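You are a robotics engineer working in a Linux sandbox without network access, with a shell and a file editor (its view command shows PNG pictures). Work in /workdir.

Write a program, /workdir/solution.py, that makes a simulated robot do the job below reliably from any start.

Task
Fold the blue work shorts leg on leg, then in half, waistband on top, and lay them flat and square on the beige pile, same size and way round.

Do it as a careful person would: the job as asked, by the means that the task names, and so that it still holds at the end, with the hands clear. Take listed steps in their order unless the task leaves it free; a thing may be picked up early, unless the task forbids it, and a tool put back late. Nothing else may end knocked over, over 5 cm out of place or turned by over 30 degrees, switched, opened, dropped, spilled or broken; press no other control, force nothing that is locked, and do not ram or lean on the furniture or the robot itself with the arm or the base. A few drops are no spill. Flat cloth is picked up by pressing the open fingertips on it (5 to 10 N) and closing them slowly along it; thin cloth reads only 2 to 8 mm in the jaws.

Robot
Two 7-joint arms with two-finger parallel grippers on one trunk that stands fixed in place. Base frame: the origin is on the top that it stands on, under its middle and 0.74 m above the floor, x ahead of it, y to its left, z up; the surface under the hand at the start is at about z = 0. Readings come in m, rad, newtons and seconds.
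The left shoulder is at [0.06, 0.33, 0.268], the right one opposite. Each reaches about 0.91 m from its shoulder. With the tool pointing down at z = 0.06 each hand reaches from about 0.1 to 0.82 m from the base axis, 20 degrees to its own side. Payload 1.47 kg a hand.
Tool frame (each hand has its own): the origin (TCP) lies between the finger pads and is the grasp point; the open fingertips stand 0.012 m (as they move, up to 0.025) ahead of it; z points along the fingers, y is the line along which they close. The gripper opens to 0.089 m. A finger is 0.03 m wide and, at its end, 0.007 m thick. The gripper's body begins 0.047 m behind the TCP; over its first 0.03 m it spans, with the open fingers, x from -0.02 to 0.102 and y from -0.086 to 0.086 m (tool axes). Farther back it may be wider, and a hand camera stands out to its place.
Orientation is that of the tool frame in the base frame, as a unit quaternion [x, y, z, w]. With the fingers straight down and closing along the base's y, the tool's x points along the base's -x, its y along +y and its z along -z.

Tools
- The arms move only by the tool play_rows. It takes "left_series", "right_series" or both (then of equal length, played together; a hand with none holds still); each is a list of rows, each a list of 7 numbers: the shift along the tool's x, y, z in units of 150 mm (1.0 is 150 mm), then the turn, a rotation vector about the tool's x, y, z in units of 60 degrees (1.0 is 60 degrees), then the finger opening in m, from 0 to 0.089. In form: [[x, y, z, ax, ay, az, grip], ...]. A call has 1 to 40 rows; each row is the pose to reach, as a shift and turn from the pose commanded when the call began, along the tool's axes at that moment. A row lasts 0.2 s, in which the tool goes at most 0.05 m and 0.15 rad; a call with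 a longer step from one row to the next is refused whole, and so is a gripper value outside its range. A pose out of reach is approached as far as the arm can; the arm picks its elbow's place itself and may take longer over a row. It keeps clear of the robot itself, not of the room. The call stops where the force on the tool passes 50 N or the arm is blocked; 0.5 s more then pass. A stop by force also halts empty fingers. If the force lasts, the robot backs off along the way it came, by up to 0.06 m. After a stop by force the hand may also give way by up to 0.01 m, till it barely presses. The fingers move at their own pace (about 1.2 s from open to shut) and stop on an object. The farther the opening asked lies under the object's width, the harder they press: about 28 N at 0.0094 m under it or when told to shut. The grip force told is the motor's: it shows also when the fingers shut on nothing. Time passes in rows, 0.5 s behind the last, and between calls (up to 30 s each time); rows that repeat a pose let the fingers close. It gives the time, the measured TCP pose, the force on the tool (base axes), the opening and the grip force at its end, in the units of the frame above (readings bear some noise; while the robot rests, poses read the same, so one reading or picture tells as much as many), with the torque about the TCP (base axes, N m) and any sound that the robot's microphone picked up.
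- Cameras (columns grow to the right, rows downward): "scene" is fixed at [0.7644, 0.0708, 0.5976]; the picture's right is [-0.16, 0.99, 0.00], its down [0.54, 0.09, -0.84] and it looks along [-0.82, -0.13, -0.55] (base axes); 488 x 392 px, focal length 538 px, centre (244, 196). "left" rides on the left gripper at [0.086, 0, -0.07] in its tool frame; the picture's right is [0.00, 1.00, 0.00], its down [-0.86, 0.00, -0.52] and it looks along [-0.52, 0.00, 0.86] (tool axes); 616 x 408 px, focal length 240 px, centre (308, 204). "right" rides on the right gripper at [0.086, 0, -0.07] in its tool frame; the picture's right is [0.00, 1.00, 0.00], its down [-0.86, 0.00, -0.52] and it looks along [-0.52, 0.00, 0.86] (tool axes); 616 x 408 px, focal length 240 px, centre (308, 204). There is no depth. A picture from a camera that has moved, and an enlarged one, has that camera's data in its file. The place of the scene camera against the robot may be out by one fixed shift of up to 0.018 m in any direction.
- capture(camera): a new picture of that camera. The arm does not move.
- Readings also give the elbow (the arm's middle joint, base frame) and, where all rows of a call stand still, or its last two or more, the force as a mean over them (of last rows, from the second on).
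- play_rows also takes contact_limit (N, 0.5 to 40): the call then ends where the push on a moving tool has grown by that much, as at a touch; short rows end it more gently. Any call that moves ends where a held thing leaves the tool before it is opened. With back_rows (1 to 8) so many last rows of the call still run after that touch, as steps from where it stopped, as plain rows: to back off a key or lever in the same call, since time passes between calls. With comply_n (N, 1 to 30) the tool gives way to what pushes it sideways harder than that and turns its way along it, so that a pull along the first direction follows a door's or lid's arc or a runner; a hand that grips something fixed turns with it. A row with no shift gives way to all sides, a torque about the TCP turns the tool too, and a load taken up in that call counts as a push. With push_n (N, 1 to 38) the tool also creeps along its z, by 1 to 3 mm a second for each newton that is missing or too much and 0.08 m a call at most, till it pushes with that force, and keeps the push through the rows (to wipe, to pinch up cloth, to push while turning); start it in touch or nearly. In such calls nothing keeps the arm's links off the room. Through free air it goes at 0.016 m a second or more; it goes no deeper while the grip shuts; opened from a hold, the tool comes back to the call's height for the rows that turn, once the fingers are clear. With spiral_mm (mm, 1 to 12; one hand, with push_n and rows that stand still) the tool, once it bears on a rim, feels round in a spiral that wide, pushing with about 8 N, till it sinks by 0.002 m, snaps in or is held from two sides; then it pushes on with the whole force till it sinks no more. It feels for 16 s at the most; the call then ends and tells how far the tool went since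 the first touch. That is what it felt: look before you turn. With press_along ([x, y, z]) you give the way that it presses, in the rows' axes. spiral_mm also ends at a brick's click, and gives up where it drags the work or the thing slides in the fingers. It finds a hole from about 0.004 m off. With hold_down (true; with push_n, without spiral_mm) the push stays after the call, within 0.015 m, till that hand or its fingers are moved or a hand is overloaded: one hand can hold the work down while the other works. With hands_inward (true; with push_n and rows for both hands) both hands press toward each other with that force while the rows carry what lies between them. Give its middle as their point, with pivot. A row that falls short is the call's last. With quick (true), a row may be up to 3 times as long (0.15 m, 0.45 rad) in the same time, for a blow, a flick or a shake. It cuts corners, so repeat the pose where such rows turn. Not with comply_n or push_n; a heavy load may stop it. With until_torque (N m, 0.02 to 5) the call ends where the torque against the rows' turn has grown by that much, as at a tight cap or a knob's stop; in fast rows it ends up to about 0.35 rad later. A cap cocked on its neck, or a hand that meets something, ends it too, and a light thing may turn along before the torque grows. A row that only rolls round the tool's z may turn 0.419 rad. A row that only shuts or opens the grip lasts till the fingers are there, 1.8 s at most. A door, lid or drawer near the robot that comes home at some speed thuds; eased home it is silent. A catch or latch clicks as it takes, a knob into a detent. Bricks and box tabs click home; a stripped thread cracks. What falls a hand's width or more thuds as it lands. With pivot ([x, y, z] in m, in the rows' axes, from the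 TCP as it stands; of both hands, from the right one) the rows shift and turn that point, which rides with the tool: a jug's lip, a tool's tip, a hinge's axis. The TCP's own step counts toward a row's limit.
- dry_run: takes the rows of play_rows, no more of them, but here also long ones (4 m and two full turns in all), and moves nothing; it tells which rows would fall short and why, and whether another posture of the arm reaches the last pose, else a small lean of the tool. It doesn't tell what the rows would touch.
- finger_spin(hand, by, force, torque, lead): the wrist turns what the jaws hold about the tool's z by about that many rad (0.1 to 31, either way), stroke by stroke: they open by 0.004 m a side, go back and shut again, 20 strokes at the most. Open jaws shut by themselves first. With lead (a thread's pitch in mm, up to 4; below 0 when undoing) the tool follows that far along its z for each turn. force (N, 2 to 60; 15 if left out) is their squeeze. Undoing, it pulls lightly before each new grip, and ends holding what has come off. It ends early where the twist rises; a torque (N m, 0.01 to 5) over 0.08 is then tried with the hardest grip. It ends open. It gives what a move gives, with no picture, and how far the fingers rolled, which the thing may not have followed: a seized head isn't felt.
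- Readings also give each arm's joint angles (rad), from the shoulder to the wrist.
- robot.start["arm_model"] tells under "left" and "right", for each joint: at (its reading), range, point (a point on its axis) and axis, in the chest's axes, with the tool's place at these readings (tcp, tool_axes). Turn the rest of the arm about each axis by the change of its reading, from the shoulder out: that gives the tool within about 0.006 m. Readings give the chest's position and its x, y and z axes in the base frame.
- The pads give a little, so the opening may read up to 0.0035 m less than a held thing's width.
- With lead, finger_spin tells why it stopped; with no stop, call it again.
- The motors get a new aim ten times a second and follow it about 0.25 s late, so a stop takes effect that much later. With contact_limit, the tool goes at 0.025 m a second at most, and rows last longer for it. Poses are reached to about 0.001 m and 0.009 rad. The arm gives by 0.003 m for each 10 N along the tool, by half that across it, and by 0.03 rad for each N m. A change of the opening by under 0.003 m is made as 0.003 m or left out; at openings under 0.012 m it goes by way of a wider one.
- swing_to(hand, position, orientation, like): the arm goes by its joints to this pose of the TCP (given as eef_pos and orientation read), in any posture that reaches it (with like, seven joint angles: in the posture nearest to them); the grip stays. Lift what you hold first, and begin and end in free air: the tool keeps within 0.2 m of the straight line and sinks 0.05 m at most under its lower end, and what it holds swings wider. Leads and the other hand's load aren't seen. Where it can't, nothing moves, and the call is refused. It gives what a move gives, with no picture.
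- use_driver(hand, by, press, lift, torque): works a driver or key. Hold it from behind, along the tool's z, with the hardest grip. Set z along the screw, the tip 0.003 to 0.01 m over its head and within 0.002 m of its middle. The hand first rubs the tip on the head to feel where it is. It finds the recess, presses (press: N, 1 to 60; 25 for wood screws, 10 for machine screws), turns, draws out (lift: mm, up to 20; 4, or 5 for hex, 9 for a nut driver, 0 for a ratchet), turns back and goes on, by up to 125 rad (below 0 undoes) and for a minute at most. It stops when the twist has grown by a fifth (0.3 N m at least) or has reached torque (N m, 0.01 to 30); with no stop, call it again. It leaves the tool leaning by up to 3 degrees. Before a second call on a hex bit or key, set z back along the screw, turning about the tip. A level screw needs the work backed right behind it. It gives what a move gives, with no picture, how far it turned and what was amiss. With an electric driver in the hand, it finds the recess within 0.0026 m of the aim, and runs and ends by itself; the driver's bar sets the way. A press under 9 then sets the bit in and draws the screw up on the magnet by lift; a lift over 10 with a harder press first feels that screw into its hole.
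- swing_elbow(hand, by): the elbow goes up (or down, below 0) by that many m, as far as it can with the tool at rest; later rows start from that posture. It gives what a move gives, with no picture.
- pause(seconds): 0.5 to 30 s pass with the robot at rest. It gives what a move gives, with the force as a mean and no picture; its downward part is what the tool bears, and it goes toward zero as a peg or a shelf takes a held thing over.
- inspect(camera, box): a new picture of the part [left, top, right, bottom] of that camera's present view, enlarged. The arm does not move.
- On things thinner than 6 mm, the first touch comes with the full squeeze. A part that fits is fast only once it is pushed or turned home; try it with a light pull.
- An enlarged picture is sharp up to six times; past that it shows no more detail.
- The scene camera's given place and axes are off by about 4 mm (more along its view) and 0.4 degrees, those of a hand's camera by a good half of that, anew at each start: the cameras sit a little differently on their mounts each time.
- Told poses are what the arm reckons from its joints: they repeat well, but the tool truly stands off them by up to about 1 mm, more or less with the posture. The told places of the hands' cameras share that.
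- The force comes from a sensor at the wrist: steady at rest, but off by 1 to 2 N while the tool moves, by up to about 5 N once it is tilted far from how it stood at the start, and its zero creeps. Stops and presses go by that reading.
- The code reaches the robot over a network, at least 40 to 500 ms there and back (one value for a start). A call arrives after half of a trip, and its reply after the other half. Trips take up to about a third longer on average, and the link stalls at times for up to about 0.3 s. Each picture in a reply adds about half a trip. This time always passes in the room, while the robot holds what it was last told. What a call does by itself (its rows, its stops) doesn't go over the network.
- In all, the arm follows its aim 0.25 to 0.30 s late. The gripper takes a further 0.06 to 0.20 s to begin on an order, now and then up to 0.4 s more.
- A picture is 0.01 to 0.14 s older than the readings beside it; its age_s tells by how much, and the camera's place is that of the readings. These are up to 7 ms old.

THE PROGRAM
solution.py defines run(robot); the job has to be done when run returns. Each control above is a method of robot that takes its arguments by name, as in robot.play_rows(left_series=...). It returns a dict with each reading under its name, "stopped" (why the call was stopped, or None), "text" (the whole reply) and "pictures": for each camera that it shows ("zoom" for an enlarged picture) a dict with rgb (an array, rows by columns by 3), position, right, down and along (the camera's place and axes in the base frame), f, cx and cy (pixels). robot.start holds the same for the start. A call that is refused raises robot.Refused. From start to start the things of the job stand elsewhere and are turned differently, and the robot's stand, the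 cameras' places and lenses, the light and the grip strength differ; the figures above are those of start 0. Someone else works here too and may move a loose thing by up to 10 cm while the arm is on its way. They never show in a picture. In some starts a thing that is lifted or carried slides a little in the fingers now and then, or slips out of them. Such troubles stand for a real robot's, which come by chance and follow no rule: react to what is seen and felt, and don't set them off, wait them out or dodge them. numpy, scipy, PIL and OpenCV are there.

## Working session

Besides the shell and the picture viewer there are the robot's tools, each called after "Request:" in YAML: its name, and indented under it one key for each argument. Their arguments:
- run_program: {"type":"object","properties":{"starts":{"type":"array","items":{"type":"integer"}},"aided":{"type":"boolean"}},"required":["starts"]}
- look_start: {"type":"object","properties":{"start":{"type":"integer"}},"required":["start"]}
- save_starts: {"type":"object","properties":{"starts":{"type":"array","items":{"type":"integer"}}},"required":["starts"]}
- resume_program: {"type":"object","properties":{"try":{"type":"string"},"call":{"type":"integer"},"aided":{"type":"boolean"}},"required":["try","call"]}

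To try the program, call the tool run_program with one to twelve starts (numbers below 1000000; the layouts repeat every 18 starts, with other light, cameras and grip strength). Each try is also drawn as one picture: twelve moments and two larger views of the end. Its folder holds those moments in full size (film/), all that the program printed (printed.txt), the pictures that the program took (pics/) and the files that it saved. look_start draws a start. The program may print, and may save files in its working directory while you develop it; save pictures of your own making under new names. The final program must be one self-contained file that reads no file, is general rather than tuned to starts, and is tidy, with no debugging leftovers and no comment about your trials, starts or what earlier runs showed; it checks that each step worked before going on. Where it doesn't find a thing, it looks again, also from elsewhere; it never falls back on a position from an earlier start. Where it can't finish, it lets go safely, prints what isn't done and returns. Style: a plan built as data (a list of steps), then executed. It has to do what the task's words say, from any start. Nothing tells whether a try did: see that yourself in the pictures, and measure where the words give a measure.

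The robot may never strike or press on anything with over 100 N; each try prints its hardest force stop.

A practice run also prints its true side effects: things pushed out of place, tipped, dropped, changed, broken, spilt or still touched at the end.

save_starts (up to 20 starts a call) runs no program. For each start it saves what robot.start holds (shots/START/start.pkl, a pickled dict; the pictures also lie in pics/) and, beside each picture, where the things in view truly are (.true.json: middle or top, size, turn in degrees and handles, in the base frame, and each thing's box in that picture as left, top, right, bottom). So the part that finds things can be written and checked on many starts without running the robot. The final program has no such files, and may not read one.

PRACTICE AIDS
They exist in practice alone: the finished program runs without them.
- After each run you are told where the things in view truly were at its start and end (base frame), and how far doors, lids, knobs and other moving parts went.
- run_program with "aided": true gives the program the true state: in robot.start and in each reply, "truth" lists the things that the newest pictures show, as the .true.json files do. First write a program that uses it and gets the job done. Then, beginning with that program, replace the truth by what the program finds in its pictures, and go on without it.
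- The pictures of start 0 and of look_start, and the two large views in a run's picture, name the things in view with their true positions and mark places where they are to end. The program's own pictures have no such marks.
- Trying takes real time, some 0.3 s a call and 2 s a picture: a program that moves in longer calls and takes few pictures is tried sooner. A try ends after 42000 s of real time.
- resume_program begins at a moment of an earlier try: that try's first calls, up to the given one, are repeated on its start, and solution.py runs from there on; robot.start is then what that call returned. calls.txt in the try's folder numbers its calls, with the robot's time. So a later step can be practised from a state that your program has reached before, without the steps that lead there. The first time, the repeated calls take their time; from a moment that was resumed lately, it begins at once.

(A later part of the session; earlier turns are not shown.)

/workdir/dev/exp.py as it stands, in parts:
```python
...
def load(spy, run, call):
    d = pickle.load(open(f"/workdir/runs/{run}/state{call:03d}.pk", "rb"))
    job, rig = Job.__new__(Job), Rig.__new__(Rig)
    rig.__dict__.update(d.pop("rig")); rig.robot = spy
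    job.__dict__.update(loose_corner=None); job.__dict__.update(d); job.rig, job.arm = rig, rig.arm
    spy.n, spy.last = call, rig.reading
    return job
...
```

```bash
cd /workdir; cat dev/tops.py dev/zoom.py dev/near.py dev/dbg.py; ls runs; ls runs/013_start133 | head -30; nproc; free -g
```

```text
import sys, glob, os
sys.path.insert(0, "/workdir/dev")
from base import *
# usage: tops.py run pattern [res] [starts]: top views (one row a start) with true corners marked
res = float(sys.argv[3]) if len(sys.argv) > 3 else 0.0025
X, Y = (0.0, 0.72), eval(os.environ.get("YR", "(-0.55, 0.4)"))
rows = []
for d in sorted(glob.glob(f"/workdir/runs/{sys.argv[1]}*"), key=lambda d: int(d.split("start")[-1].split("_")[0])):
    if len(sys.argv) > 4 and d.split("start")[-1] not in sys.argv[4].split(","): continue
    row = []
    for f in sorted(sum((glob.glob(f"{d}/s*{p}*.pkl") for p in sys.argv[2].split(",")), [])):
        p = pickle.load(open(f, "rb"))
        if "scene" in f or (os.environ.get("FREE") and p["position"][2] < 0.6): continue
        im = np.clip(ortho(p, 0.01, X, Y, res) * 1.3, 0, 255).astype(np.uint8)
        for t in p.get("truth") or []:
            if "blue" in t["name"]:
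                for c, n in zip(t["own_corners"] + [t["neck"]], ["H", "H", "W", "W", "N"]):
                    q = (int((Y[1] - c[1]) / res), int((X[1] - c[0]) / res))
                    cv2.circle(im, q, 2, (255, 0, 0), -1); cv2.putText(im, n, (q[0] + 3, q[1]), 0, 0.4, (255, 255, 0), 1)
        cv2.putText(im, d.split("start")[-1] + " " + os.path.basename(f)[:-4], (4, 16), 0, 0.5, (255, 0, 0), 2)
        row.append(im)
    if row: rows.append(row)
cols = int(os.environ.get("COLS", 0))
if cols:
    al = sum(rows, []); rows = [al[i:i + cols] for i in range(0, len(al), cols)]
n = max(map(len, rows))
save("/tmp/m.png", np.vstack([np.hstack(r + [0 * r[0]] * (n - len(r))) for r in rows]))
import sys,glob,pickle,json; sys.path.insert(0,'/workdir/dev')
from see import *
# usage: zoom.py height half cols file... : top views about the cloth, in the pile's true frame when it lies on the pile
z,half,cols=float(sys.argv[1]),float(sys.argv[2]),int(sys.argv[3]); ims=[]; N=int(min(650,1950/cols))
for f in sum((sorted(glob.glob('/workdir/runs/'+g+'*.pkl')) for g in sys.argv[4:]),[]):
    p=pickle.load(open(f,'rb')); d=f.rsplit('/',1)[0]
    truth=list(p.get('truth') or [])
    for g in sorted(glob.glob(d+'/s*.pkl'))[::-1]:
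        if any('beige' in t['name'] for t in truth) and any('blue' in t['name'] for t in truth): break
        if g<=f or z>0.02: truth+=pickle.load(open(g,'rb')).get('truth') or []
    P=[t for t in truth if 'beige' in t['name'] and t['centre'][2]>0.02]; B=[t for t in truth if 'blue' in t['name']]
    if z>0.02 and not P: P=[t for g in glob.glob(f"/workdir/shots/{int(d.split('start')[1].split('_')[0])%18}/pics/*.true.json") for t in json.load(open(g))['things'] if 'beige' in t['name'] and t['centre'][2]>0.02]
    if z>0.02: F=Frame(P[0]['centre'][:2],math.radians(P[0]['yaw']-90))
    elif B: F=Frame(B[0]['centre'][:2],0.0)
    else:
        W=colours(p)[0]; m=largest(from_above(p,W,z)<-0.45); F=Frame(GRID[m].mean(0),0.0)
    r=2*half/N; u=half-r*np.arange(N); W=F.at(np.stack(np.meshgrid(u,u,indexing='ij'),-1))
    px=project(p,np.dstack([W,np.full(W.shape[:2],z)])).astype(np.float32)
    im=cv2.remap(np.asarray(p['rgb']),px,None,cv2.INTER_CUBIC); im=np.clip(im*(210/np.percentile(im[...,2],90)),0,255).astype(np.uint8)
    pix=lambda q:((half-F.local(np.array(q)))/r)[...,::-1].astype(np.int32)
    if z>0.02: cv2.polylines(im,[pix(F.at(np.array([[1,1],[1,-1],[-1,-1],[-1,1]])*[0.139,0.1585]))],True,(255,0,0),1)
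    if B:
        for c,n in zip(B[0]['own_corners']+[B[0]['neck']],'HHWWN'): cv2.circle(im,tuple(map(int,pix(c))),2,(255,0,0),-1); cv2.putText(im,n,tuple(map(int,pix(c))),0,0.5,(255,255,0),1)
        if z>0.02: cv2.polylines(im,[pix(B[0]['corners'])],True,(0,255,0),1); print(f,'corners',np.round(F.local(np.array(B[0]['corners'])),3).tolist(),'top',B[0]['top_z'],'open',B[0]['lies_open'],[k for k in B[0]])
    cv2.putText(im,f.split('runs/')[1][:-4],(4,16),0,0.5,(255,0,0),2); ims.append(im)
ims+=[0*ims[0]]*(-len(ims)%cols)
cv2.imwrite('/tmp/m.png',np.vstack([np.hstack(ims[i:i+cols]) for i in range(0,len(ims),cols)])[...,::-1])
import sys,glob,pickle; sys.path.insert(0,'/workdir/dev')
from see import *
# usage: near.py what half cols files : top views about the waist (what=W), hems (H) or centre (C), true corners marked with their heights
what,half,cols=sys.argv[1],float(sys.argv[2]),int(sys.argv[3]); ims=[]; N=int(min(650,1950/cols))
for f in sum((sorted(glob.glob('/workdir/runs/'+g+'*.pkl')) for g in sys.argv[4:]),[]):
    p=pickle.load(open(f,'rb')); B=[t for t in p.get('truth') or [] if 'blue' in t['name']]
    if not B or 'scene' in f: continue
    C=np.array(B[0]['own_corners']+[B[0]['neck']]); c={'W':C[2:],'H':C[:2],'C':C}[what].mean(0)
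    r=2*half/N; u=half-r*np.arange(N); W=c[:2]+np.stack(np.meshgrid(u,u,indexing='ij'),-1)
    px=project(p,np.dstack([W,np.full(W.shape[:2],0.01)])).astype(np.float32)
    im=cv2.remap(np.asarray(p['rgb']),px,None,cv2.INTER_CUBIC); im=np.clip(im*(210/np.percentile(im[...,2],90)),0,255).astype(np.uint8)
    pos=np.array(p['position'])
    for k,(q,n) in enumerate(zip(C,'HhWwN')):
        g=pos+(q-pos)*(0.01-pos[2])/(q[2]-pos[2]); x=tuple(map(int,((half-(g[:2]-c[:2]))/r)[::-1]))
        cv2.circle(im,x,3,(255,0,0),-1); cv2.putText(im,f"{n}{1000*q[2]:.0f}",(x[0]+4,x[1]+14*(k%2)),0,0.5,(255,255,0),1)
    print(f[14:],C.round(3).tolist())
    cv2.putText(im,f.split('runs/')[1][:-4],(4,16),0,0.5,(255,0,0),2); ims.append(im)
ims+=[0*ims[0]]*(-len(ims)%cols)
cv2.imwrite('/tmp/m.png',np.vstack([np.hstack(ims[i:i+cols]) for i in range(0,len(ims),cols)])[...,::-1])
"""logging wrapper for practice runs"""
import os, pickle, sys, json, traceback
import numpy as np, cv2
START = int(os.getcwd().split("start")[-1].split("_")[0]) if "start" in os.getcwd() else -1
np.set_printoptions(precision=3, suppress=True, linewidth=220)
class Spy:
    def __init__(s, robot):
        s.robot, s.start, s.Refused = robot, robot.start, robot.Refused
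        s.truth = robot.start.get("truth"); s.n = 0; s.tag = ""; s.last = robot.start; s.f = open("log.txt", "w")
    def log(s, *a):
        print(f"[{s.n} t{s.last['t']}]", *a, file=s.f, flush=True)
    def blue(s):
        b = [t for t in s.truth or [] if "blue" in t["name"]]
        return b[0] if b else None
    def __getattr__(s, name):
        fn = getattr(s.robot, name)
        def call(**kw):
            s.n += 1
            r = fn(**kw)
            if r.get("truth") and name in ("capture", "inspect"): s.truth = r["truth"]
            if "t" in r:
                s.last = r
                hs = [h for h in ("left", "right") if h + "_series" in kw or kw.get("hand") == h]
                rows = len(kw.get("left_series") or kw.get("right_series") or [])
                s.log("  .", name, rows or kw.get("by", ""), *(f"{h[0]} p{np.array(r[h+'_eef_pos'])} F{r[h+'_wrist_force']} w{r[h+'_width']} q{np.round(r[h+'_joint angles'],2)}" for h in hs), r["stopped"] or "")
                odd = [l for l in r["text"].split("\n") if ":" not in l[:24] or "sound" in l[:24]]
                if odd: s.log("  ..", " | ".join(odd)[:400])
            for cam, p in (r.get("pictures") or {}).items():
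                n = f"s{s.n:03d}_{cam}_{s.tag}"
                cv2.imwrite(n + ".png", np.ascontiguousarray(np.asarray(p["rgb"])[..., ::-1]))
                pickle.dump(dict(p, truth=r.get("truth"), last={k: v for k, v in s.last.items() if k not in ("pictures", "text")}), open(n + ".pkl", "wb"))
                b = s.blue() if r.get("truth") else None
                s.log("pic", n, b and {k: b[k] for k in ("own_corners", "neck", "lies_open", "top_z")})
            return r
        return call
002_start1
003_start3
004_start3
005_start3
006_start0
006_start14
006_start3
007_start3
008_start0
008_start1
008_start10
008_start11
008_start14
008_start2
008_start4
008_start5
008_start6
008_start7
008_start8
008_start9
009_start1
009_start10
009_start16
009_start3
009_start4
009_start5
010_start1
010_start19
010_start37
010_start55
010_start73
010_start91
011_start110
011_start21
011_start43
011_start55
011_start76
011_start90
012_start126
012_start127
012_start129
012_start130
012_start133
012_start140
013_start144
013_start146
013_start147
013_start148
013_start151
013_start160
014_start127
015_start127
2
               total        used        free      shared  buff/cache   available
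Mem:               3           0           3           0           0           3
Swap:              0           0           0ls: cannot access 'runs/013_start133': No such file or directory
```

```bash
cd /workdir; head -30 runs/013_start151/log.txt | cut -c1-400; echo; head -20 runs/012_start133/log.txt | cut -c1-400; ls runs/013_start151; cat runs/013_start151/printed.txt | head -30; cat runs/013_start151/calls.txt | head
```

```text
[0 t0.0] == look_round
[1 t2.2]   . swing_to  l p[0.452 0.064 0.373] F[0.5, 0.0, 0.1] w0.0888 q[ 0.39 -0.1   0.19  1.76  0.02  1.37 -1.5 ] stopped (left hand): the arm was blocked (forearm on something outside); the commanded pose is now the measured one
[1 t2.2]   .. the left forearm leant on something, up to 65 N | hardest press of base, trunk or arm so far: 51 N
[2 t5.5]   . swing_to  r p[ 0.369 -0.16   0.478] F[0.5, -0.7, 0.5] w0.0888 q[-0.14 -0.62  0.44  1.89  0.17  1.54  0.28] 
[2 t5.5]   .. the left forearm leant on something, up to 46 N | hardest press of base, trunk or arm so far: 51 N
[3 t5.5] pic s003_left_round {'own_corners': [[0.221, -0.186, 0.001], [0.205, -0.31, 0.001], [0.212, -0.252, 0.013], [0.17, -0.214, 0.001]], 'neck': [0.208, -0.365, 0.033], 'lies_open': 0.24, 'top_z': 0.085}
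[4 t5.5] pic s004_right_round {'own_corners': [[0.221, -0.186, 0.001], [0.205, -0.31, 0.001], [0.212, -0.252, 0.013], [0.17, -0.214, 0.001]], 'neck': [0.208, -0.365, 0.033], 'lies_open': 0.24, 'top_z': 0.085}
[4 t5.5] round [ 0.21  -0.139] [0.69  1.103] [ 0.234 -0.026] 0.24695138106456715 1.0 [ 0.34 -0.28] {'left': (array([-0.,  1.]), np.float64(0.33250000000001206))}
[5 t8.1]   . swing_to  l p[0.446 0.062 0.369] F[0.6, -0.3, 0.0] w0.0888 q[ 0.39 -0.11  0.2   1.78  0.03  1.37 -1.44] stopped (left hand): the arm was blocked (forearm on something outside); the commanded pose is now the measured one
[5 t8.1]   .. the left forearm leant on something, up to 49 N | hardest press of base, trunk or arm so far: 51 N
[5 t8.1] == hang_by_hems
[6 t10.1]   . swing_elbow -0.01857708054685514 l p[0.446 0.062 0.369] F[0.4, -0.2, 0.0] w0.0888 q[-0.82 -0.37  1.18  1.76  0.37  1.44 -1.71] 
[6 t10.1]   .. the left forearm leant on something, up to 25 N | hardest press of base, trunk or arm so far: 51 N
[7 t12.1]   . play_rows 7 l p[0.42  0.2   0.301] F[0.0, -0.5, 0.4] w0.0888 q[-1.04 -0.81  0.99  2.12  0.65  1.55 -0.6 ] 
[7 t12.1]   .. left joints allow a turn about the tool's z of: [2.793, -4.189] | hardest press of base, trunk or arm so far: 51 N
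[8 t14.2]   . swing_to  r p[ 0.197 -0.1    0.199] F[-0.2, 0.1, 0.0] w0.0888 q[ 1.01 -0.7   0.02  2.72  0.02  1.13 -0.01] 
[8 t14.2]   .. hardest press of base, trunk or arm so far: 51 N
[9 t15.4]   . play_rows 2 r p[ 0.198 -0.1    0.101] F[-0.2, 0.2, 0.0] w0.05 q[ 1.   -0.5   0.04  2.91  0.03  0.74 -0.02] 
[9 t15.4]   .. right joints allow a turn about the tool's z of: [3.84, -3.84] | hardest press of base, trunk or arm so far: 51 N
[10 t16.7]   . play_rows 3 r p[ 0.198 -0.099  0.04 ] F[-0.2, 0.1, 0.8] w0.05 q[ 0.99 -0.25  0.05  2.96  0.03  0.44 -0.02] 
[10 t16.7]   .. right joints allow a turn about the tool's z of: [3.665, -3.84] | hardest press of base, trunk or arm so far: 51 N
[11 t20.1]   . play_rows 5 r p[ 0.197 -0.098  0.034] F[-0.2, 0.2, 6.0] w0.0056 q[ 0.99 -0.22  0.06  2.96  0.03  0.39 -0.01] 
[11 t20.1]   .. right joints allow a turn about the tool's z of: [3.491, -3.84] | hardest press of base, trunk or arm so far: 51 N
[11 t20.1] pinch {'right': (array([ 0.197, -0.098,  0.034]), array([-0.2,  0.2,  6. ]), np.float64(5.6))}
[12 t24.6]   . play_rows 19 r p[ 0.416 -0.267  0.857] F[1.6, -3.5, -2.7] w0.0044 q[ 0.63 -0.41 -0.17  1.11 -0.32  1.22  0.14] 
[12 t24.6]   .. right joints allow a turn about the tool's z of: [3.142, -3.316] | hardest press of base, trunk or arm so far: 51 N
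[13 t27.3]   . play_rows 10 l p[ 0.63  -0.012  0.4  ] F[1.2, 1.0, 0.3] w0.0888 q[-2.16 -0.64  2.    1.48  1.8   1.69  1.35] 
[13 t27.3]   .. left joints allow a turn about the tool's z of: [4.887, -1.571] | hardest press of base, trunk or arm so far: 51 N
[14 t27.3] pic s014_left_hang {'own_corners': [[0.47, -0.216, 0.703], [0.422, -0.185, 0.327], [0.462, -0.322, 0.389], [0.443, -0.183, 0.648]], 'neck': [0.357, -0.307, 0.55], 'lies_open': 0.11, 'top_z': 0.883}
[15 t28.8]   . swing_elbow -0.027728238630150392 l p[ 0.63  -0.013  0.4  ] F[1.4, 0.4, 0.0] w0.0888 q[-2.07 -0.78  1.78  1.49  1.98  1.82  1.39] 

[0 t0.0] variant {'fold_width': 0.065, 'fold_inset': 0.026, 'fold_sweep': 0.04}
[0 t0.0] == round
[1 t2.1]   . swing_to  l p[0.447 0.06  0.402] F[0.5, 0.3, -0.6] w0.0888 q[ 0.38 -0.09  0.22  1.66  0.01  1.46 -1.49] stopped (left hand): the arm was blocked (forearm on something outside); the commanded pose is now the measured one
[1 t2.1]   .. the left forearm leant on something, up to 74 N | hardest press of base, trunk or arm so far: 60 N
[2 t5.4]   . swing_to  r p[ 0.368 -0.16   0.478] F[0.2, 0.2, 0.1] w0.0888 q[-0.13 -0.62  0.43  1.89  0.17  1.54  0.28] 
[2 t5.4]   .. the left forearm leant on something, up to 13 N | hardest press of base, trunk or arm so far: 60 N
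[3 t5.4] pic s003_left_round {'own_corners': [[0.221, -0.186, 0.001], [0.205, -0.31, 0.001], [0.212, -0.252, 0.013], [0.17, -0.214, 0.001]], 'neck': [0.208, -0.365, 0.033], 'lies_open': 0.24, 'top_z': 0.085}
[4 t5.4] pic s004_right_round {'own_corners': [[0.221, -0.186, 0.001], [0.205, -0.31, 0.001], [0.212, -0.252, 0.013], [0.17, -0.214, 0.001]], 'neck': [0.208, -0.365, 0.033], 'lies_open': 0.24, 'top_z': 0.085}
[4 t5.4] round [ 0.203 -0.131] [0.705 1.103] [ 0.232 -0.026] 0.24440714954308795 1.0 [ 0.34 -0.28] {'left': (array([-0.,  1.]), np.float64(0.3400000000000121))}
[5 t8.1]   . swing_to  l p[0.439 0.058 0.397] F[0.5, -0.3, 0.0] w0.0888 q[ 0.38 -0.1   0.23  1.69  0.02  1.46 -1.42] stopped (left hand): the arm was blocked (forearm on something outside); the commanded pose is now the measured one
[5 t8.1]   .. the left forearm leant on something, up to 46 N | hardest press of base, trunk or arm so far: 60 N
[5 t8.1] == hang
[6 t10.1]   . swing_elbow -0.01691071090333629 l p[0.439 0.058 0.397] F[0.4, -0.3, 0.1] w0.0888 q[-0.79 -0.34  1.17  1.67  0.33  1.51 -1.66] 
[6 t10.1]   .. the left forearm leant on something, up to 7 N | hardest press of base, trunk or arm so far: 60 N
[7 t12.2]   . play_rows 7 l p[0.419 0.197 0.3  ] F[-0.1, -0.2, -0.4] w0.0888 q[-1.02 -0.78  0.99  2.11  0.63  1.54 -0.57] 
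[7 t12.2]   .. left joints allow a turn about the tool's z of: [2.793, -4.189] | hardest press of base, trunk or arm so far: 60 N
[8 t14.4]   . swing_to  r p[ 0.21  -0.105  0.2  ] F[-0.1, 0.6, 0.1] w0.0888 q[ 0.98 -0.7   0.    2.72  0.    1.12  0.  ] 
[8 t14.4]   .. hardest press of base, trunk or arm so far: 60 N
[9 t15.5]   . play_rows 2 r p[ 0.21  -0.105  0.101] F[0.0, 0.3, 0.5] w0.0499 q[ 0.97 -0.48  0.01  2.9   0.01  0.73 -0.01] 
[9 t15.5]   .. right joints allow a turn about the tool's z of: [3.84, -3.84] | hardest press of base, trunk or arm so far: 60 N
calls.txt
film
film.png
log.txt
pics
printed.txt
s003_left_round.pkl
s003_left_round.png
s004_right_round.pkl
s004_right_round.png
s014_left_hang.pkl
s014_left_hang.png
s017_left_hang.pkl
s017_left_hang.png
s019_left_hang.pkl
s019_left_hang.png
s028_right_hang.pkl
s028_right_hang.png
s030_right_hang.pkl
s030_right_hang.png
s032_right_hang.pkl
s032_right_hang.png
s047_right_wide.pkl
s047_right_wide.png
s048_left_wide.pkl
s048_left_wide.png
s050_right_recover.pkl
s050_right_recover.png
s051_left_recover.pkl
s051_left_recover.png
s065_right_recover.pkl
s065_right_recover.png
s066_left_recover.pkl
s066_left_recover.png
s076_left_hang.pkl
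s076_left_hang.png
s079_left_hang.pkl
s079_left_hang.png
s081_left_hang.pkl
s081_left_hang.png
s087_left_hang.pkl
s087_left_hang.png
s089_left_hang.pkl
s089_left_hang.png
s091_left_hang.pkl
s091_left_hang.png
solution.py
state048.pk
state051.pk
state066.pk
0 s: find the pile and the shorts
8 s: unfold the shorts in the air
65 s: spread them with the waistband flat
88 s: lay them flat by the waistband
trouble: an end of the waistband is tucked in
91 s: unfold the shorts in the air
trouble: the cloth slipped out
117 s: unfold the shorts in the air
177 s: spread them with the waistband flat
trouble: stopped in row 12 (left hand): the held thing left the tool; the commanded pose is now the measured one
Not done: spread them with the waistband flat; lay them flat by the waistband; fold leg on leg; fold them in half and lay them on the pile; check that they lie square on the pile
1 2.2 s swing_to
2 5.5 s swing_to
3 5.6 s capture
4 5.8 s capture
5 8.1 s swing_to
6 10.1 s swing_elbow
7 12.1 s play_rows
8 14.2 s swing_to
9 15.4 s play_rows
10 16.7 s play_rows
```

```bash
cd /workdir; ls shots shots/7 shots/7/pics; python3 - <<'E'
import pickle,numpy as np,glob,json
for l in sorted(int(d.split('/')[-1]) for d in glob.glob('shots/*')):
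    s=pickle.load(open(f'shots/{l}/start.pkl','rb'))
    print(l, s['left_eef_pos'], s['left_elbow'], s['left_joint angles'], '|', s['right_eef_pos'], s['right_elbow'], s['chest position'])
E
```

```text
shots:
0
1
10
11
12
13
14
15
16
17
2
3
4
5
6
7
8
9

shots/7:
pics
start.pkl

shots/7/pics:
000_left.json
000_left.png
000_left.true.json
000_right.json
000_right.png
000_right.true.json
000_scene.json
000_scene.png
000_scene.true.json
0 [0.3641, 0.1441, 0.3528] [0.037, 0.414, 0.5532] [1.07, -0.454, -0.4, 2.079, -0.171, 1.485, -2.419] | [0.3643, -0.1449, 0.3407] [0.034, -0.4131, 0.5531] [-0.0001, 0.0002, 0.2679]
1 [0.3871, 0.0557, 0.3223] [0.056, 0.3259, 0.5661] [0.567, -0.182, 0.117, 1.963, 0.021, 1.358, -2.463] | [0.4007, -0.2313, 0.2801] [0.0601, -0.4887, 0.52] [0.0001, -0.0, 0.2679]
2 [0.4567, 0.0728, 0.2651] [0.101, 0.303, 0.562] [0.435, -0.01, 0.14, 1.946, 0.0, 1.208, -2.569] | [0.3817, -0.2619, 0.3038] [0.016, -0.4799, 0.5209] [0.0002, 0.0001, 0.2679]
3 [0.4627, -0.0145, 0.3581] [0.1451, 0.263, 0.545] [0.628, 0.195, 0.093, 1.429, -0.017, 1.52, -2.423] | [0.352, -0.3848, 0.3516] [0.0848, -0.0962, 0.4501] [-0.0001, 0.0002, 0.268]
4 [0.4626, -0.0077, 0.3509] [0.1431, 0.2689, 0.548] [0.546, 0.175, 0.171, 1.477, -0.03, 1.492, -2.424] | [0.4073, -0.4201, 0.3064] [0.0321, -0.2171, 0.5419] [0.0001, -0.0001, 0.268]
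5 [0.5284, -0.0077, 0.2588] [0.1981, 0.263, 0.5232] [0.33, 0.375, 0.368, 1.491, -0.136, 1.302, -2.429] | [0.3869, -0.5107, 0.3184] [0.0479, -0.252, 0.5551] [0.0, -0.0001, 0.2679]
6 [0.4927, -0.0815, 0.2371] [0.192, 0.2201, 0.5112] [0.656, 0.438, 0.134, 1.436, -0.059, 1.271, -2.344] | [0.4332, -0.4722, 0.2834] [0.0642, -0.26, 0.5571] [0.0, 0.0001, 0.2681]
7 [0.4628, -0.0061, 0.3611] [0.143, 0.2689, 0.5471] [0.548, 0.176, 0.168, 1.447, -0.03, 1.522, -2.426] | [0.4484, -0.4627, 0.2611] [0.0728, -0.2648, 0.5581] [0.0002, 0.0001, 0.2681]
8 [0.462, -0.0307, 0.3419] [0.1529, 0.2601, 0.542] [0.553, 0.227, 0.211, 1.436, -0.047, 1.482, -2.379] | [0.3423, -0.5131, 0.3365] [0.014, -0.2411, 0.5479] [-0.0, -0.0, 0.2681]
9 [0.4623, -0.0183, 0.306] [0.148, 0.2711, 0.5461] [0.445, 0.192, 0.302, 1.592, -0.058, 1.368, -2.388] | [0.4308, -0.4548, 0.361] [0.066, -0.2409, 0.5519] [0.0001, -0.0001, 0.268]
10 [0.3193, -0.0293, 0.3665] [0.066, 0.311, 0.5651] [0.744, -0.115, 0.187, 1.77, 0.021, 1.485, -2.215] | [0.3476, -0.5052, 0.2818] [0.021, -0.2303, 0.546] [-0.0001, -0.0, 0.2679]
11 [0.4618, -0.0279, 0.295] [0.1491, 0.2641, 0.5441] [0.536, 0.208, 0.216, 1.595, -0.045, 1.342, -2.384] | [0.3584, -0.3958, 0.3305] [-0.011, -0.1913, 0.5219] [0.0002, 0.0001, 0.2679]
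12 [0.4623, 0.0084, 0.3061] [0.1329, 0.282, 0.5521] [0.424, 0.126, 0.269, 1.672, -0.035, 1.347, -2.443] | [0.3759, -0.5188, 0.3346] [0.0381, -0.2591, 0.5561] [-0.0, 0.0002, 0.2681]
13 [0.4943, -0.0096, 0.269] [0.169, 0.2671, 0.5381] [0.401, 0.265, 0.305, 1.602, -0.082, 1.286, -2.424] | [0.354, -0.4813, 0.3659] [0.017, -0.23, 0.5451] [-0.0001, -0.0001, 0.268]
14 [0.3827, 0.0864, 0.2984] [0.05, 0.3532, 0.5648] [0.826, -0.255, -0.157, 2.101, -0.042, 1.293, -2.454] | [0.334, -0.2042, 0.3505] [0.0141, -0.4751, 0.524] [0.0, -0.0, 0.2679]
15 [0.3888, -0.0467, 0.2782] [0.1101, 0.2753, 0.5561] [0.757, 0.075, 0.099, 1.808, -0.007, 1.258, -2.283] | [0.3545, -0.4884, 0.3591] [0.024, -0.227, 0.545] [0.0001, 0.0001, 0.268]
16 [0.3809, 0.0906, 0.3302] [0.0479, 0.358, 0.5642] [0.843, -0.272, -0.175, 2.025, -0.049, 1.384, -2.459] | [0.3601, -0.2909, 0.3437] [0.027, -0.531, 0.485] [-0.0, -0.0, 0.268]
17 [0.4628, -0.0198, 0.3079] [0.1441, 0.264, 0.5459] [0.599, 0.19, 0.133, 1.58, -0.026, 1.374, -2.407] | [0.4195, -0.5053, 0.2662] [0.0759, -0.2571, 0.5561] [-0.0001, 0.0001, 0.2681]
```

```bash
cd /workdir; python3 - <<'E'
import cv2,numpy as np
ims=[cv2.imread(f'shots/{l}/pics/000_scene.png') for l in (7,11,4,14,0,1)]
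cv2.imwrite('/tmp/m.png',np.vstack([np.hstack(ims[:3]),np.hstack(ims[3:])]))
E
cat shots/7/pics/000_scene.json; grep -h "leant" runs/0{08,09,10,11,12,13}*/log.txt -c | tr '\n' ' '; grep "leant" runs/0{08,09,10,11,12,13}*/log.txt | cut -c1-150 | head -60
```

```text
{"position": [0.8878, -0.3981, 0.6318], "right": [0.3296, 0.9441, 0.0], "down": [0.4923, -0.1719, -0.8533], "along": [-0.8056, 0.2813, -0.5214], "f": 519.4, "cx": 244.0, "cy": 196.0, "age_s": 0.071}0 0 4 0 0 0 0 0 0 0 4 0 0 18 0 0 4 0 runs/011_start43/log.txt:[1 t2.6]   .. the left forearm leant on something, up to 123 N | hardest press of base, trunk or arm so far: 97 N
runs/011_start43/log.txt:[2 t5.9]   .. the left forearm leant on something, up to 45 N | hardest press of base, trunk or arm so far: 97 N
runs/011_start43/log.txt:[5 t8.2]   .. the left forearm leant on something, up to 47 N | hardest press of base, trunk or arm so far: 97 N
runs/011_start43/log.txt:[6 t10.0]   .. the left forearm leant on something, up to 10 N | hardest press of base, trunk or arm so far: 97 N
runs/012_start133/log.txt:[1 t2.1]   .. the left forearm leant on something, up to 74 N | hardest press of base, trunk or arm so far: 60 N
runs/012_start133/log.txt:[2 t5.4]   .. the left forearm leant on something, up to 13 N | hardest press of base, trunk or arm so far: 60 N
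runs/012_start133/log.txt:[5 t8.1]   .. the left forearm leant on something, up to 46 N | hardest press of base, trunk or arm so far: 60 N
runs/012_start133/log.txt:[6 t10.1]   .. the left forearm leant on something, up to 7 N | hardest press of base, trunk or arm so far: 60 N
runs/013_start146/log.txt:[72 t152.7]   .. left joints allow a turn about the tool's z of: [3.665, -2.618] | right joints allow a turn about the tool'
runs/013_start146/log.txt:[73 t154.9]   .. left joints allow a turn about the tool's z of: [3.665, -2.618] | the left wrist leant on something, up to 
runs/013_start146/log.txt:[74 t159.2]   .. right joints allow a turn about the tool's z of: [3.316, -3.142] | the left wrist leant on something, up to
runs/013_start146/log.txt:[75 t160.6]   .. left joints allow a turn about the tool's z of: [3.84, -2.269] | the left wrist leant on something, up to 1
runs/013_start146/log.txt:[76 t161.5]   .. left joints allow a turn about the tool's z of: [3.84, -2.269] | the left wrist leant on something, up to 1
runs/013_start146/log.txt:[77 t162.9]   .. right joints allow a turn about the tool's z of: [3.316, -3.142] | the left wrist leant on something, up to
runs/013_start146/log.txt:[80 t166.3]   .. left joints allow a turn about the tool's z of: [3.84, -2.269] | the left wrist leant on something, up to 2
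runs/013_start146/log.txt:[81 t167.2]   .. left joints allow a turn about the tool's z of: [3.84, -2.269] | the left wrist leant on something, up to 1
runs/013_start146/log.txt:[82 t168.5]   .. right joints allow a turn about the tool's z of: [3.316, -3.142] | the left wrist leant on something, up to
runs/013_start146/log.txt:[83 t169.5]   .. left joints allow a turn about the tool's z of: [3.84, -2.269] | the left wrist leant on something, up to 1
runs/013_start146/log.txt:[84 t170.4]   .. left joints allow a turn about the tool's z of: [3.84, -2.269] | the left wrist leant on something, up to 1
runs/013_start146/log.txt:[85 t171.7]   .. right joints allow a turn about the tool's z of: [3.316, -3.142] | the left wrist leant on something, up to
runs/013_start146/log.txt:[86 t172.8]   .. left joints allow a turn about the tool's z of: [4.014, -2.269] | the left wrist leant on something, up to 
runs/013_start146/log.txt:[87 t173.7]   .. left joints allow a turn about the tool's z of: [4.014, -2.269] | the left wrist leant on something, up to 
runs/013_start146/log.txt:[89 t176.1]   .. left joints allow a turn about the tool's z of: [4.014, -2.094] | the left wrist leant on something, up to 
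runs/013_start146/log.txt:[90 t180.6]   .. right joints allow a turn about the tool's z of: [3.84, -3.84] | the left wrist leant on something, up to 8
runs/013_start146/log.txt:[91 t182.7]   .. left joints allow a turn about the tool's z of: [4.014, -2.094] | right joints allow a turn about the tool'
runs/013_start146/log.txt:[92 t184.0]   .. left joints allow a turn about the tool's z of: [4.014, -2.094] | right joints allow a turn about the tool'
runs/013_start151/log.txt:[1 t2.2]   .. the left forearm leant on something, up to 65 N | hardest press of base, trunk or arm so far: 51 N
runs/013_start151/log.txt:[2 t5.5]   .. the left forearm leant on something, up to 46 N | hardest press of base, trunk or arm so far: 51 N
runs/013_start151/log.txt:[5 t8.1]   .. the left forearm leant on something, up to 49 N | hardest press of base, trunk or arm so far: 51 N
runs/013_start151/log.txt:[6 t10.1]   .. the left forearm leant on something, up to 25 N | hardest press of base, trunk or arm so far: 51 Ngrep: runs/008*/log.txt: No such file or directory
grep: runs/009*/log.txt: No such file or directory
grep: runs/010*/log.txt: No such file or directory
grep: runs/008*/log.txt: No such file or directory
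grep: runs/009*/log.txt: No such file or directory
grep: runs/010*/log.txt: No such file or directory
```

View /tmp/m.png

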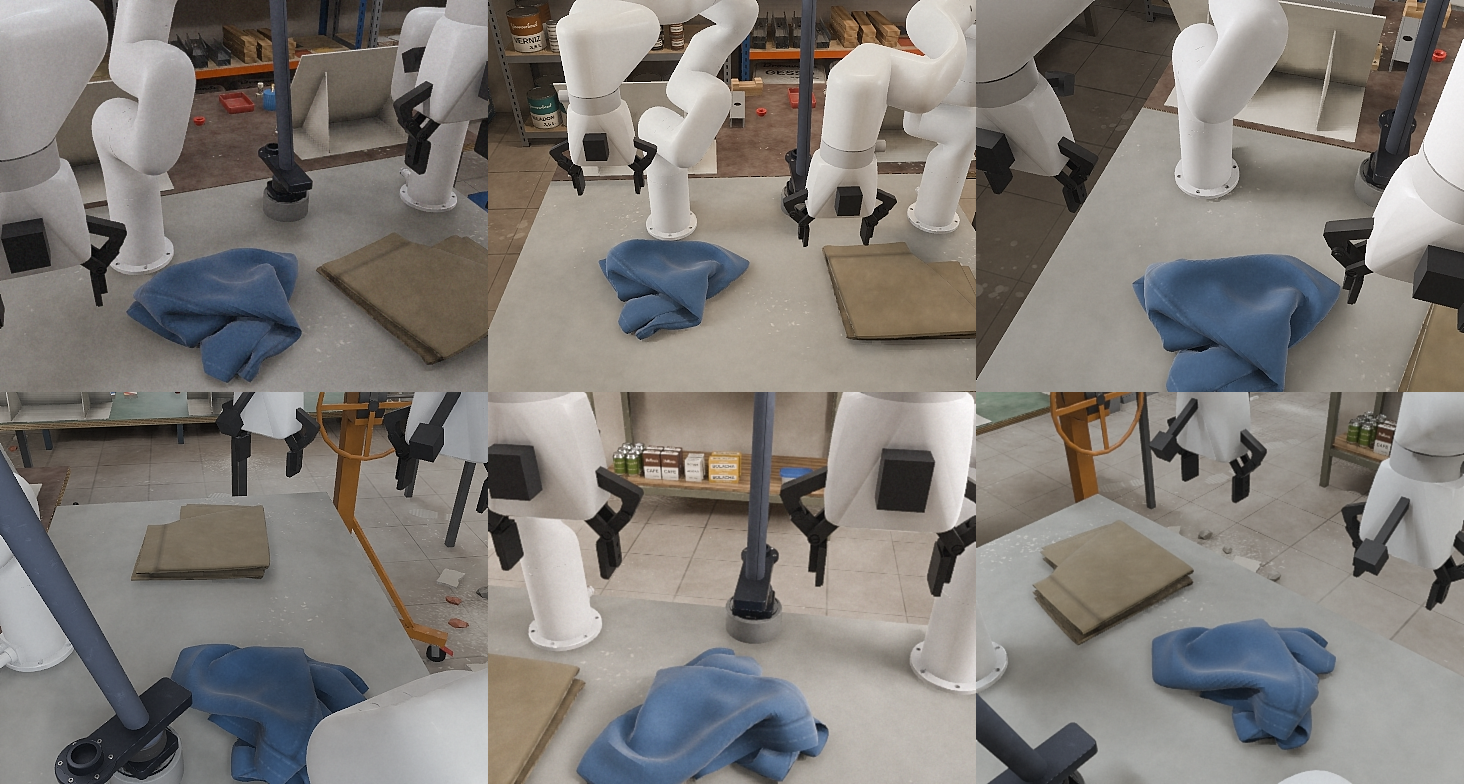

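```bash
cd /workdir; FREE=1 YR="(-0.7,0.5)" COLS=5 python3 dev/tops.py 013 "t_wide,t_waist,t_legs,t_pile,t_recover" 0.0031; for s in 144 147 148 160; do echo == $s; grep -v "\]   \.\|\] pic\|tip1\|survey\|stretch\|\] end" runs/013_start$s/log.txt | cut -c1-220; done
```

```text
== 144
[0 t0.0] == look_round
[4 t8.4] round [ 0.293 -0.165] [0.69 1.11] [ 0.458 -0.242] 3.0958244785515054 1.0 [0.36 0.08] {}
[5 t12.7] == hang_by_hems
[10 t24.0] pinch {'left': (array([ 0.337, -0.127,  0.029]), array([-1.9, -0.2,  6.6]), np.float64(0.0))}
[13 t32.2] pinch {'left': (array([ 0.341, -0.124,  0.03 ]), array([1.2, 0.9, 7.8]), np.float64(4.0))}
[20 t45.0] tip2 [0.407 0.084 0.33 ]
[22 t51.4] took 3.6
[22 t51.4] span 0.5019894321596821
[30 t66.2] tip2 [0.305 0.127 0.24 ]
[32 t72.4] took 2.3
[32 t72.4] span 0.5992044475802896
[40 t88.2] tip2 [0.346 0.071 0.195]
[42 t95.3] took 3.6
[42 t95.3] span 0.6402489359616303
[42 t95.3] == spread_by_hems
[42 t95.3] place 0.588034290908493 [0.235 0.12 ] 0.0
[54 t120.1] hips 0.00611109908779381 (array([0.573, 0.096]), np.float64(3.0583945681688185))
[54 t120.1] == lay_by_waist
[54 t120.1] hips 0.00611109908779381 (array([0.573, 0.096]), np.float64(3.0583945681688185))
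[54 t120.1] corner [0.    0.169]
[54 t120.1] corner [-0.014 -0.155]
[57 t130.7] pinch {'left': (array([0.571, 0.25 , 0.028]), array([-1.1, -0.4,  5.4]), np.float64(10.4)), 'right': (array([ 0.561, -0.041,  0.029]), array([-0.2,  0.3,  6.3]), np.float64(6.5))}
[57 t130.7] place 0.4497757690112866 [0.61 0.12] 3.316125578789226
[63 t141.9] hang
[73 t162.3] hips 0.006271163398778267 (array([0.635, 0.108]), np.float64(-3.1311573744401757))
[73 t162.3] covered 0.8155619596541787
[73 t162.3] TROUBLE the legs do not lie flat
[73 t162.3] == recover
[77 t166.8] hips 0.006022170027711206 (array([0.635, 0.109]), np.float64(-3.128080564021875))
[77 t166.8] corner [ 0.005 -0.177]
[77 t166.8] corner [0.002 0.221]
[77 t166.8] == lay_by_waist
[77 t166.8] hips 0.006022170027711206 (array([0.635, 0.109]), np.float64(-3.128080564021875))
[77 t166.8] corner [0.002 0.221]
[77 t166.8] corner [ 0.005 -0.177]
[80 t181.7] pinch {'left': (array([0.617, 0.313, 0.027]), array([0.2, 0. , 6.1]), np.float64(4.3)), 'right': (array([ 0.618, -0.05 ,  0.027]), array([-1.2, -0.6,  6.1]), np.float64(2.3))}
[80 t181.7] place 0.4497757690112866 [0.61 0.12] 3.316125578789226
[84 t190.7] hang
[94 t212.2] hips 0.01444412678129069 (array([0.632, 0.063]), np.float64(-3.1065031867288635))
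[94 t212.2] TROUBLE the waistband does not lie flat
== 147
[0 t0.0] == look_round
[4 t6.9] round [ 0.256 -0.082] [0.69  1.088] [0.231 0.035] 0.13805292098078326 1.0 [ 0.345 -0.285] {'left': (array([-0.017,  1.   ]), np.float64(0.37750000000001244))}
[5 t9.6] == hang_by_hems
[9 t18.3] pinch {'right': (array([ 0.254, -0.094,  0.033]), array([-0.1,  0.4,  6.1]), np.float64(9.6))}
[20 t34.0] tip2 [ 0.402 -0.23   0.33 ]
[22 t40.1] took 3.6
[22 t40.1] span 0.50323160671802
[33 t57.4] tip2 [ 0.313 -0.211  0.195]
[35 t63.8] took 3.6
[35 t63.8] span 0.6387146937404838
[35 t63.8] == spread_by_hems
[35 t63.8] place 0.7000000000000002 [ 0.145 -0.27 ] 0.0
[45 t84.2] hips 0.03072326840878275 (array([ 0.256, -0.306]), np.float64(-2.9749179502287575))
[45 t84.2] TROUBLE the waistband does not lie flat
[45 t84.2] == recover
[48 t86.6] hips 0.028515107942256403 (array([ 0.249, -0.298]), np.float64(-2.927028566164892))
[48 t86.6] == hang_by_hems
[52 t100.6] pinch {'right': (array([ 0.145, -0.561,  0.028]), array([1. , 0.5, 6. ]), np.float64(4.0))}
[63 t118.4] tip2 [ 0.447 -0.264  0.175]
[65 t127.5] took 3.3
[65 t127.5] span 0.6602176232122253
[65 t127.5] == spread_by_hems
[65 t127.5] place 0.7000000000000002 [ 0.145 -0.27 ] 0.0
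[77 t149.3] hips 0.003794379344760993 (array([ 0.492, -0.248]), np.float64(-3.0572461681681844))
[77 t149.3] == lay_by_waist
[77 t149.3] hips 0.003794379344760993 (array([ 0.492, -0.248]), np.float64(-3.0572461681681844))
[77 t149.3] corner [0.    0.174]
[77 t149.3] corner [ 0.005 -0.179]
[81 t164.0] pinch {'left': (array([ 0.464, -0.094,  0.029]), array([-1.5, -0.3,  6.2]), np.float64(4.3)), 'right': (array([ 0.487, -0.413,  0.028]), array([-0.2, -0.3,  6. ]), np.float64(9.6))}
[81 t164.0] place 0.539174722362425 [ 0.22  -0.285] 0.0
[85 t172.6] hang
[95 t189.8] hips 0.004913002829381915 (array([ 0.188, -0.276]), np.float64(-0.028434768960678092))
[95 t189.8] covered 0.9967532467532467
[95 t189.8] == fold_legs
[95 t189.8] corner [ 0.015 -0.181]
[95 t189.8] corner [0.007 0.186]
[98 t205.8] pinch {'right': (array([ 0.203, -0.441,  0.032]), array([1.3, 0.1, 5.9]), np.float64(3.3))}
[99 t210.2] TROUBLE the cloth slipped out
== 148
[0 t0.0] == look_round
[4 t7.0] round [0.255 0.015] [0.69 1.11] [0.186 0.121] -0.22350602149554533 1.0 [ 0.34 -0.22] {'left': (array([-0.,  1.]), np.float64(0.49000000000001337))}
[5 t9.6] == hang_by_hems
[9 t18.4] pinch {'right': (array([ 0.276, -0.088,  0.032]), array([0.6, 0.6, 6.2]), np.float64(3.9))}
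[19 t34.2] tip2 [ 0.478 -0.12   0.335]
[21 t39.1] took 2.9
[21 t39.1] span 0.5075872535830662
[31 t55.3] tip2 [ 0.309 -0.2    0.195]
[33 t64.4] took 4.4
[33 t64.4] span 0.6392403069269021
[33 t64.4] == spread_by_hems
[33 t64.4] place 0.6583012490016464 [ 0.145 -0.225] 0.0
[45 t88.7] hips 0.008013634434970591 (array([ 0.465, -0.24 ]), np.float64(3.0974410213283807))
[45 t88.7] == lay_by_waist
[45 t88.7] hips 0.008013634434970591 (array([ 0.465, -0.24 ]), np.float64(3.0974410213283807))
[45 t88.7] corner [0.003 0.18 ]
[45 t88.7] corner [ 0.009 -0.198]
[49 t102.2] pinch {'left': (array([ 0.455, -0.077,  0.029]), array([ 0.7, -0.7,  6.2]), np.float64(3.1)), 'right': (array([ 0.433, -0.421,  0.029]), array([-0.6,  0.1,  6.8]), np.float64(3.1))}
[49 t102.2] place 0.48682313134897254 [ 0.25  -0.225] 0.0
[52 t109.3] hang
[63 t126.5] hips 0.013170078526379076 (array([ 0.232, -0.232]), np.float64(-0.01967434371008636))
[63 t126.5] TROUBLE the waistband does not lie flat
[63 t126.5] == recover
[67 t129.8] hips 0.013264610748820255 (array([ 0.232, -0.229]), np.float64(-0.034827431752977756))
[67 t129.8] == hang_by_hems
[71 t143.9] pinch {'right': (array([ 0.271, -0.064,  0.029]), array([ 0.6, -0.2,  5.4]), np.float64(2.3))}
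[72 t146.0] TROUBLE stopped in row 7 (right hand): the held thing left the tool; the commanded pose is now the measured one
[72 t146.0] == recover
[76 t149.8] hips 0.012062389178900495 (array([ 0.236, -0.197]), np.float64(-0.054016566362175666))
[76 t149.8] == hang_by_hems
[80 t158.7] pinch {'right': (array([ 0.56 , -0.479,  0.032]), array([0.3, 0.1, 0.4]), np.float64(0.0))}
[83 t173.1] pinch {'right': (array([ 0.562, -0.48 ,  0.027]), array([-1.3,  1.9,  8.4]), np.float64(0.0))}
[86 t181.0] pinch {'right': (array([ 0.56 , -0.48 ,  0.027]), array([0.6, 1.8, 7.8]), np.float64(3.6))}
[96 t196.7] tip2 [ 0.382 -0.232  0.25 ]
[98 t201.5] took 2.3
[98 t201.5] span 0.5808123965619191
[109 t217.9] tip2 [ 0.278 -0.23   0.185]
[111 t222.8] took 2.3
[111 t222.8] span 0.6507460948787938
[111 t222.8] == spread_by_hems
[111 t222.8] place 0.6589047083465583 [ 0.145 -0.225] 0.0
[124 t248.1] hips 0.001908080579608332 (array([ 0.48 , -0.221]), np.float64(3.0751962197839937))
[124 t248.1] == lay_by_waist
[124 t248.1] hips 0.001908080579608332 (array([ 0.48 , -0.221]), np.float64(3.0751962197839937))
[124 t248.1] corner [0.001 0.174]
[124 t248.1] corner [ 0.003 -0.179]
[128 t263.2] pinch {'left': (array([ 0.474, -0.062,  0.028]), array([-0.6, -0.5,  5.2]), np.float64(3.1)), 'right': (array([ 0.451, -0.383,  0.028]), array([-1.1,  0.2,  6.7]), np.float64(5.2))}
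[128 t263.2] place 0.48682313134897254 [ 0.25  -0.225] 0.0
[132 t271.6] hang
[143 t291.5] hips 0.008934916280160358 (array([ 0.228, -0.228]), np.float64(-0.0782472256311415))
[143 t291.5] covered 0.9705882352941176
[143 t291.5] == fold_legs
[143 t291.5] corner [ 0.008 -0.177]
[143 t291.5] corner [0.011 0.197]
[147 t300.3] pinch {'right': (array([ 0.234, -0.388,  0.031]), array([ 0.9, -0.8,  6.5]), np.float64(6.5))}
[155 t313.3] hem [ 0.137 -0.257]
[159 t327.0] pinch {'right': (array([ 0.353, -0.479,  0.027]), array([1.1, 1. , 5.3]), np.float64(4.4))}
[167 t344.1] strip 0.003687485571735954 (array([-0.011,  0.041]), np.float64(-0.12657632837352306))
[167 t344.1] == fold_onto_pile
[167 t344.1] edges [0.014 0.27 ]
[171 t355.0] pinch {'left': (array([0.53 , 0.005, 0.028]), array([-0.2, -0.3,  7.6]), np.float64(4.4)), 'right': (array([ 0.486, -0.204,  0.03 ]), array([0.6, 0.5, 7.6]), np.float64(10.9))}
[174 t367.7] pinch {'left': (array([0.528, 0.004, 0.029]), array([ 0.4, -1.2, 10.3]), np.float64(6.0)), 'right': (array([ 0.486, -0.204,  0.03 ]), array([0.6, 0. , 7.5]), np.float64(10.4))}
[175 t371.2] hang 1.3560774733365228
[177 t376.7] there 0.8203112153441278
[180 t384.1] == check_result
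[186 t390.9] fit 0.014355976217571658 0.08135 0.0021875
[186 t390.9] TROUBLE the shorts do not lie folded on the pile
== 160
[0 t0.0] == look_round
[4 t8.0] round [0.253 0.121] [0.705 1.103] [0.217 0.238] -0.18327938517027675 1.0 [ 0.344 -0.112] {}
[5 t11.5] == hang_by_hems
[9 t20.1] pinch {'right': (array([ 0.207, -0.012,  0.036]), array([0.8, 1.9, 7.2]), np.float64(5.6))}
[16 t31.2] tip2 [ 0.337 -0.042  0.355]
[18 t37.2] took 3.5
[18 t37.2] span 0.47899111682785933
[26 t50.0] tip2 [ 0.295 -0.093  0.2  ]
[28 t54.7] took 2.4
[28 t54.7] span 0.6349604790851159
[28 t54.7] == spread_by_hems
[28 t54.7] place 0.6008840691536832 [ 0.205 -0.135] 0.0
[40 t77.3] hips 0.0015382583901221566 (array([ 0.537, -0.165]), np.float64(3.0529762623498957))
[40 t77.3] == lay_by_waist
[40 t77.3] hips 0.0015382583901221566 (array([ 0.537, -0.165]), np.float64(3.0529762623498957))
[40 t77.3] corner [0.003 0.186]
[40 t77.3] corner [ 0.006 -0.186]
[43 t90.8] pinch {'left': (array([0.535, 0.005, 0.028]), array([ 0.5, -0.1,  6.1]), np.float64(2.8)), 'right': (array([ 0.502, -0.332,  0.028]), array([0. , 0.3, 6.2]), np.float64(2.8))}
[43 t90.8] place 0.5116384428234527 [ 0.235 -0.21 ] 0.3490658503988659
[46 t97.7] hang
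[56 t116.5] hips 0.0027649750630374765 (array([ 0.228, -0.219]), np.float64(0.30169987018321587))
[56 t116.5] covered 1.0
[56 t116.5] == fold_legs
[56 t116.5] corner [ 0.005 -0.183]
[56 t116.5] corner [0.007 0.194]
[59 t123.8] pinch {'right': (array([ 0.298, -0.373,  0.03 ]), array([2.1, 0.9, 6.2]), np.float64(7.7))}
[66 t134.7] hem [ 0.178 -0.25 ]
[70 t144.8] pinch {'right': (array([ 0.469, -0.387,  0.027]), array([-0.4,  1.3,  5.3]), np.float64(3.5))}
[78 t160.7] strip 0.004571165858936702 (array([-0.002,  0.019]), np.float64(0.01946818746757417))
[78 t160.7] == fold_onto_pile
[78 t160.7] edges [-0.007  0.272]
[81 t170.3] pinch {'left': (array([0.393, 0.119, 0.028]), array([ 0.2, -0.9,  7.3]), np.float64(3.8)), 'right': (array([ 0.467, -0.104,  0.029]), array([-0.8,  0. ,  8. ]), np.float64(9.5))}
[84 t179.4] pinch {'left': (array([0.391, 0.121, 0.028]), array([2.1, 0.4, 8.9]), np.float64(11.2)), 'right': (array([ 0.467, -0.104,  0.029]), array([-0.7, -0.1,  8.1]), np.float64(9.5))}
[85 t183.1] hang 0.25300059005815173
[87 t188.2] there 0.28699153456261633
[89 t195.1] == check_result
[94 t200.9] fit 0.015181058314587747 0.08963750000000001 0.0026625
[94 t200.9] TROUBLE the shorts do not lie folded on the pile
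```

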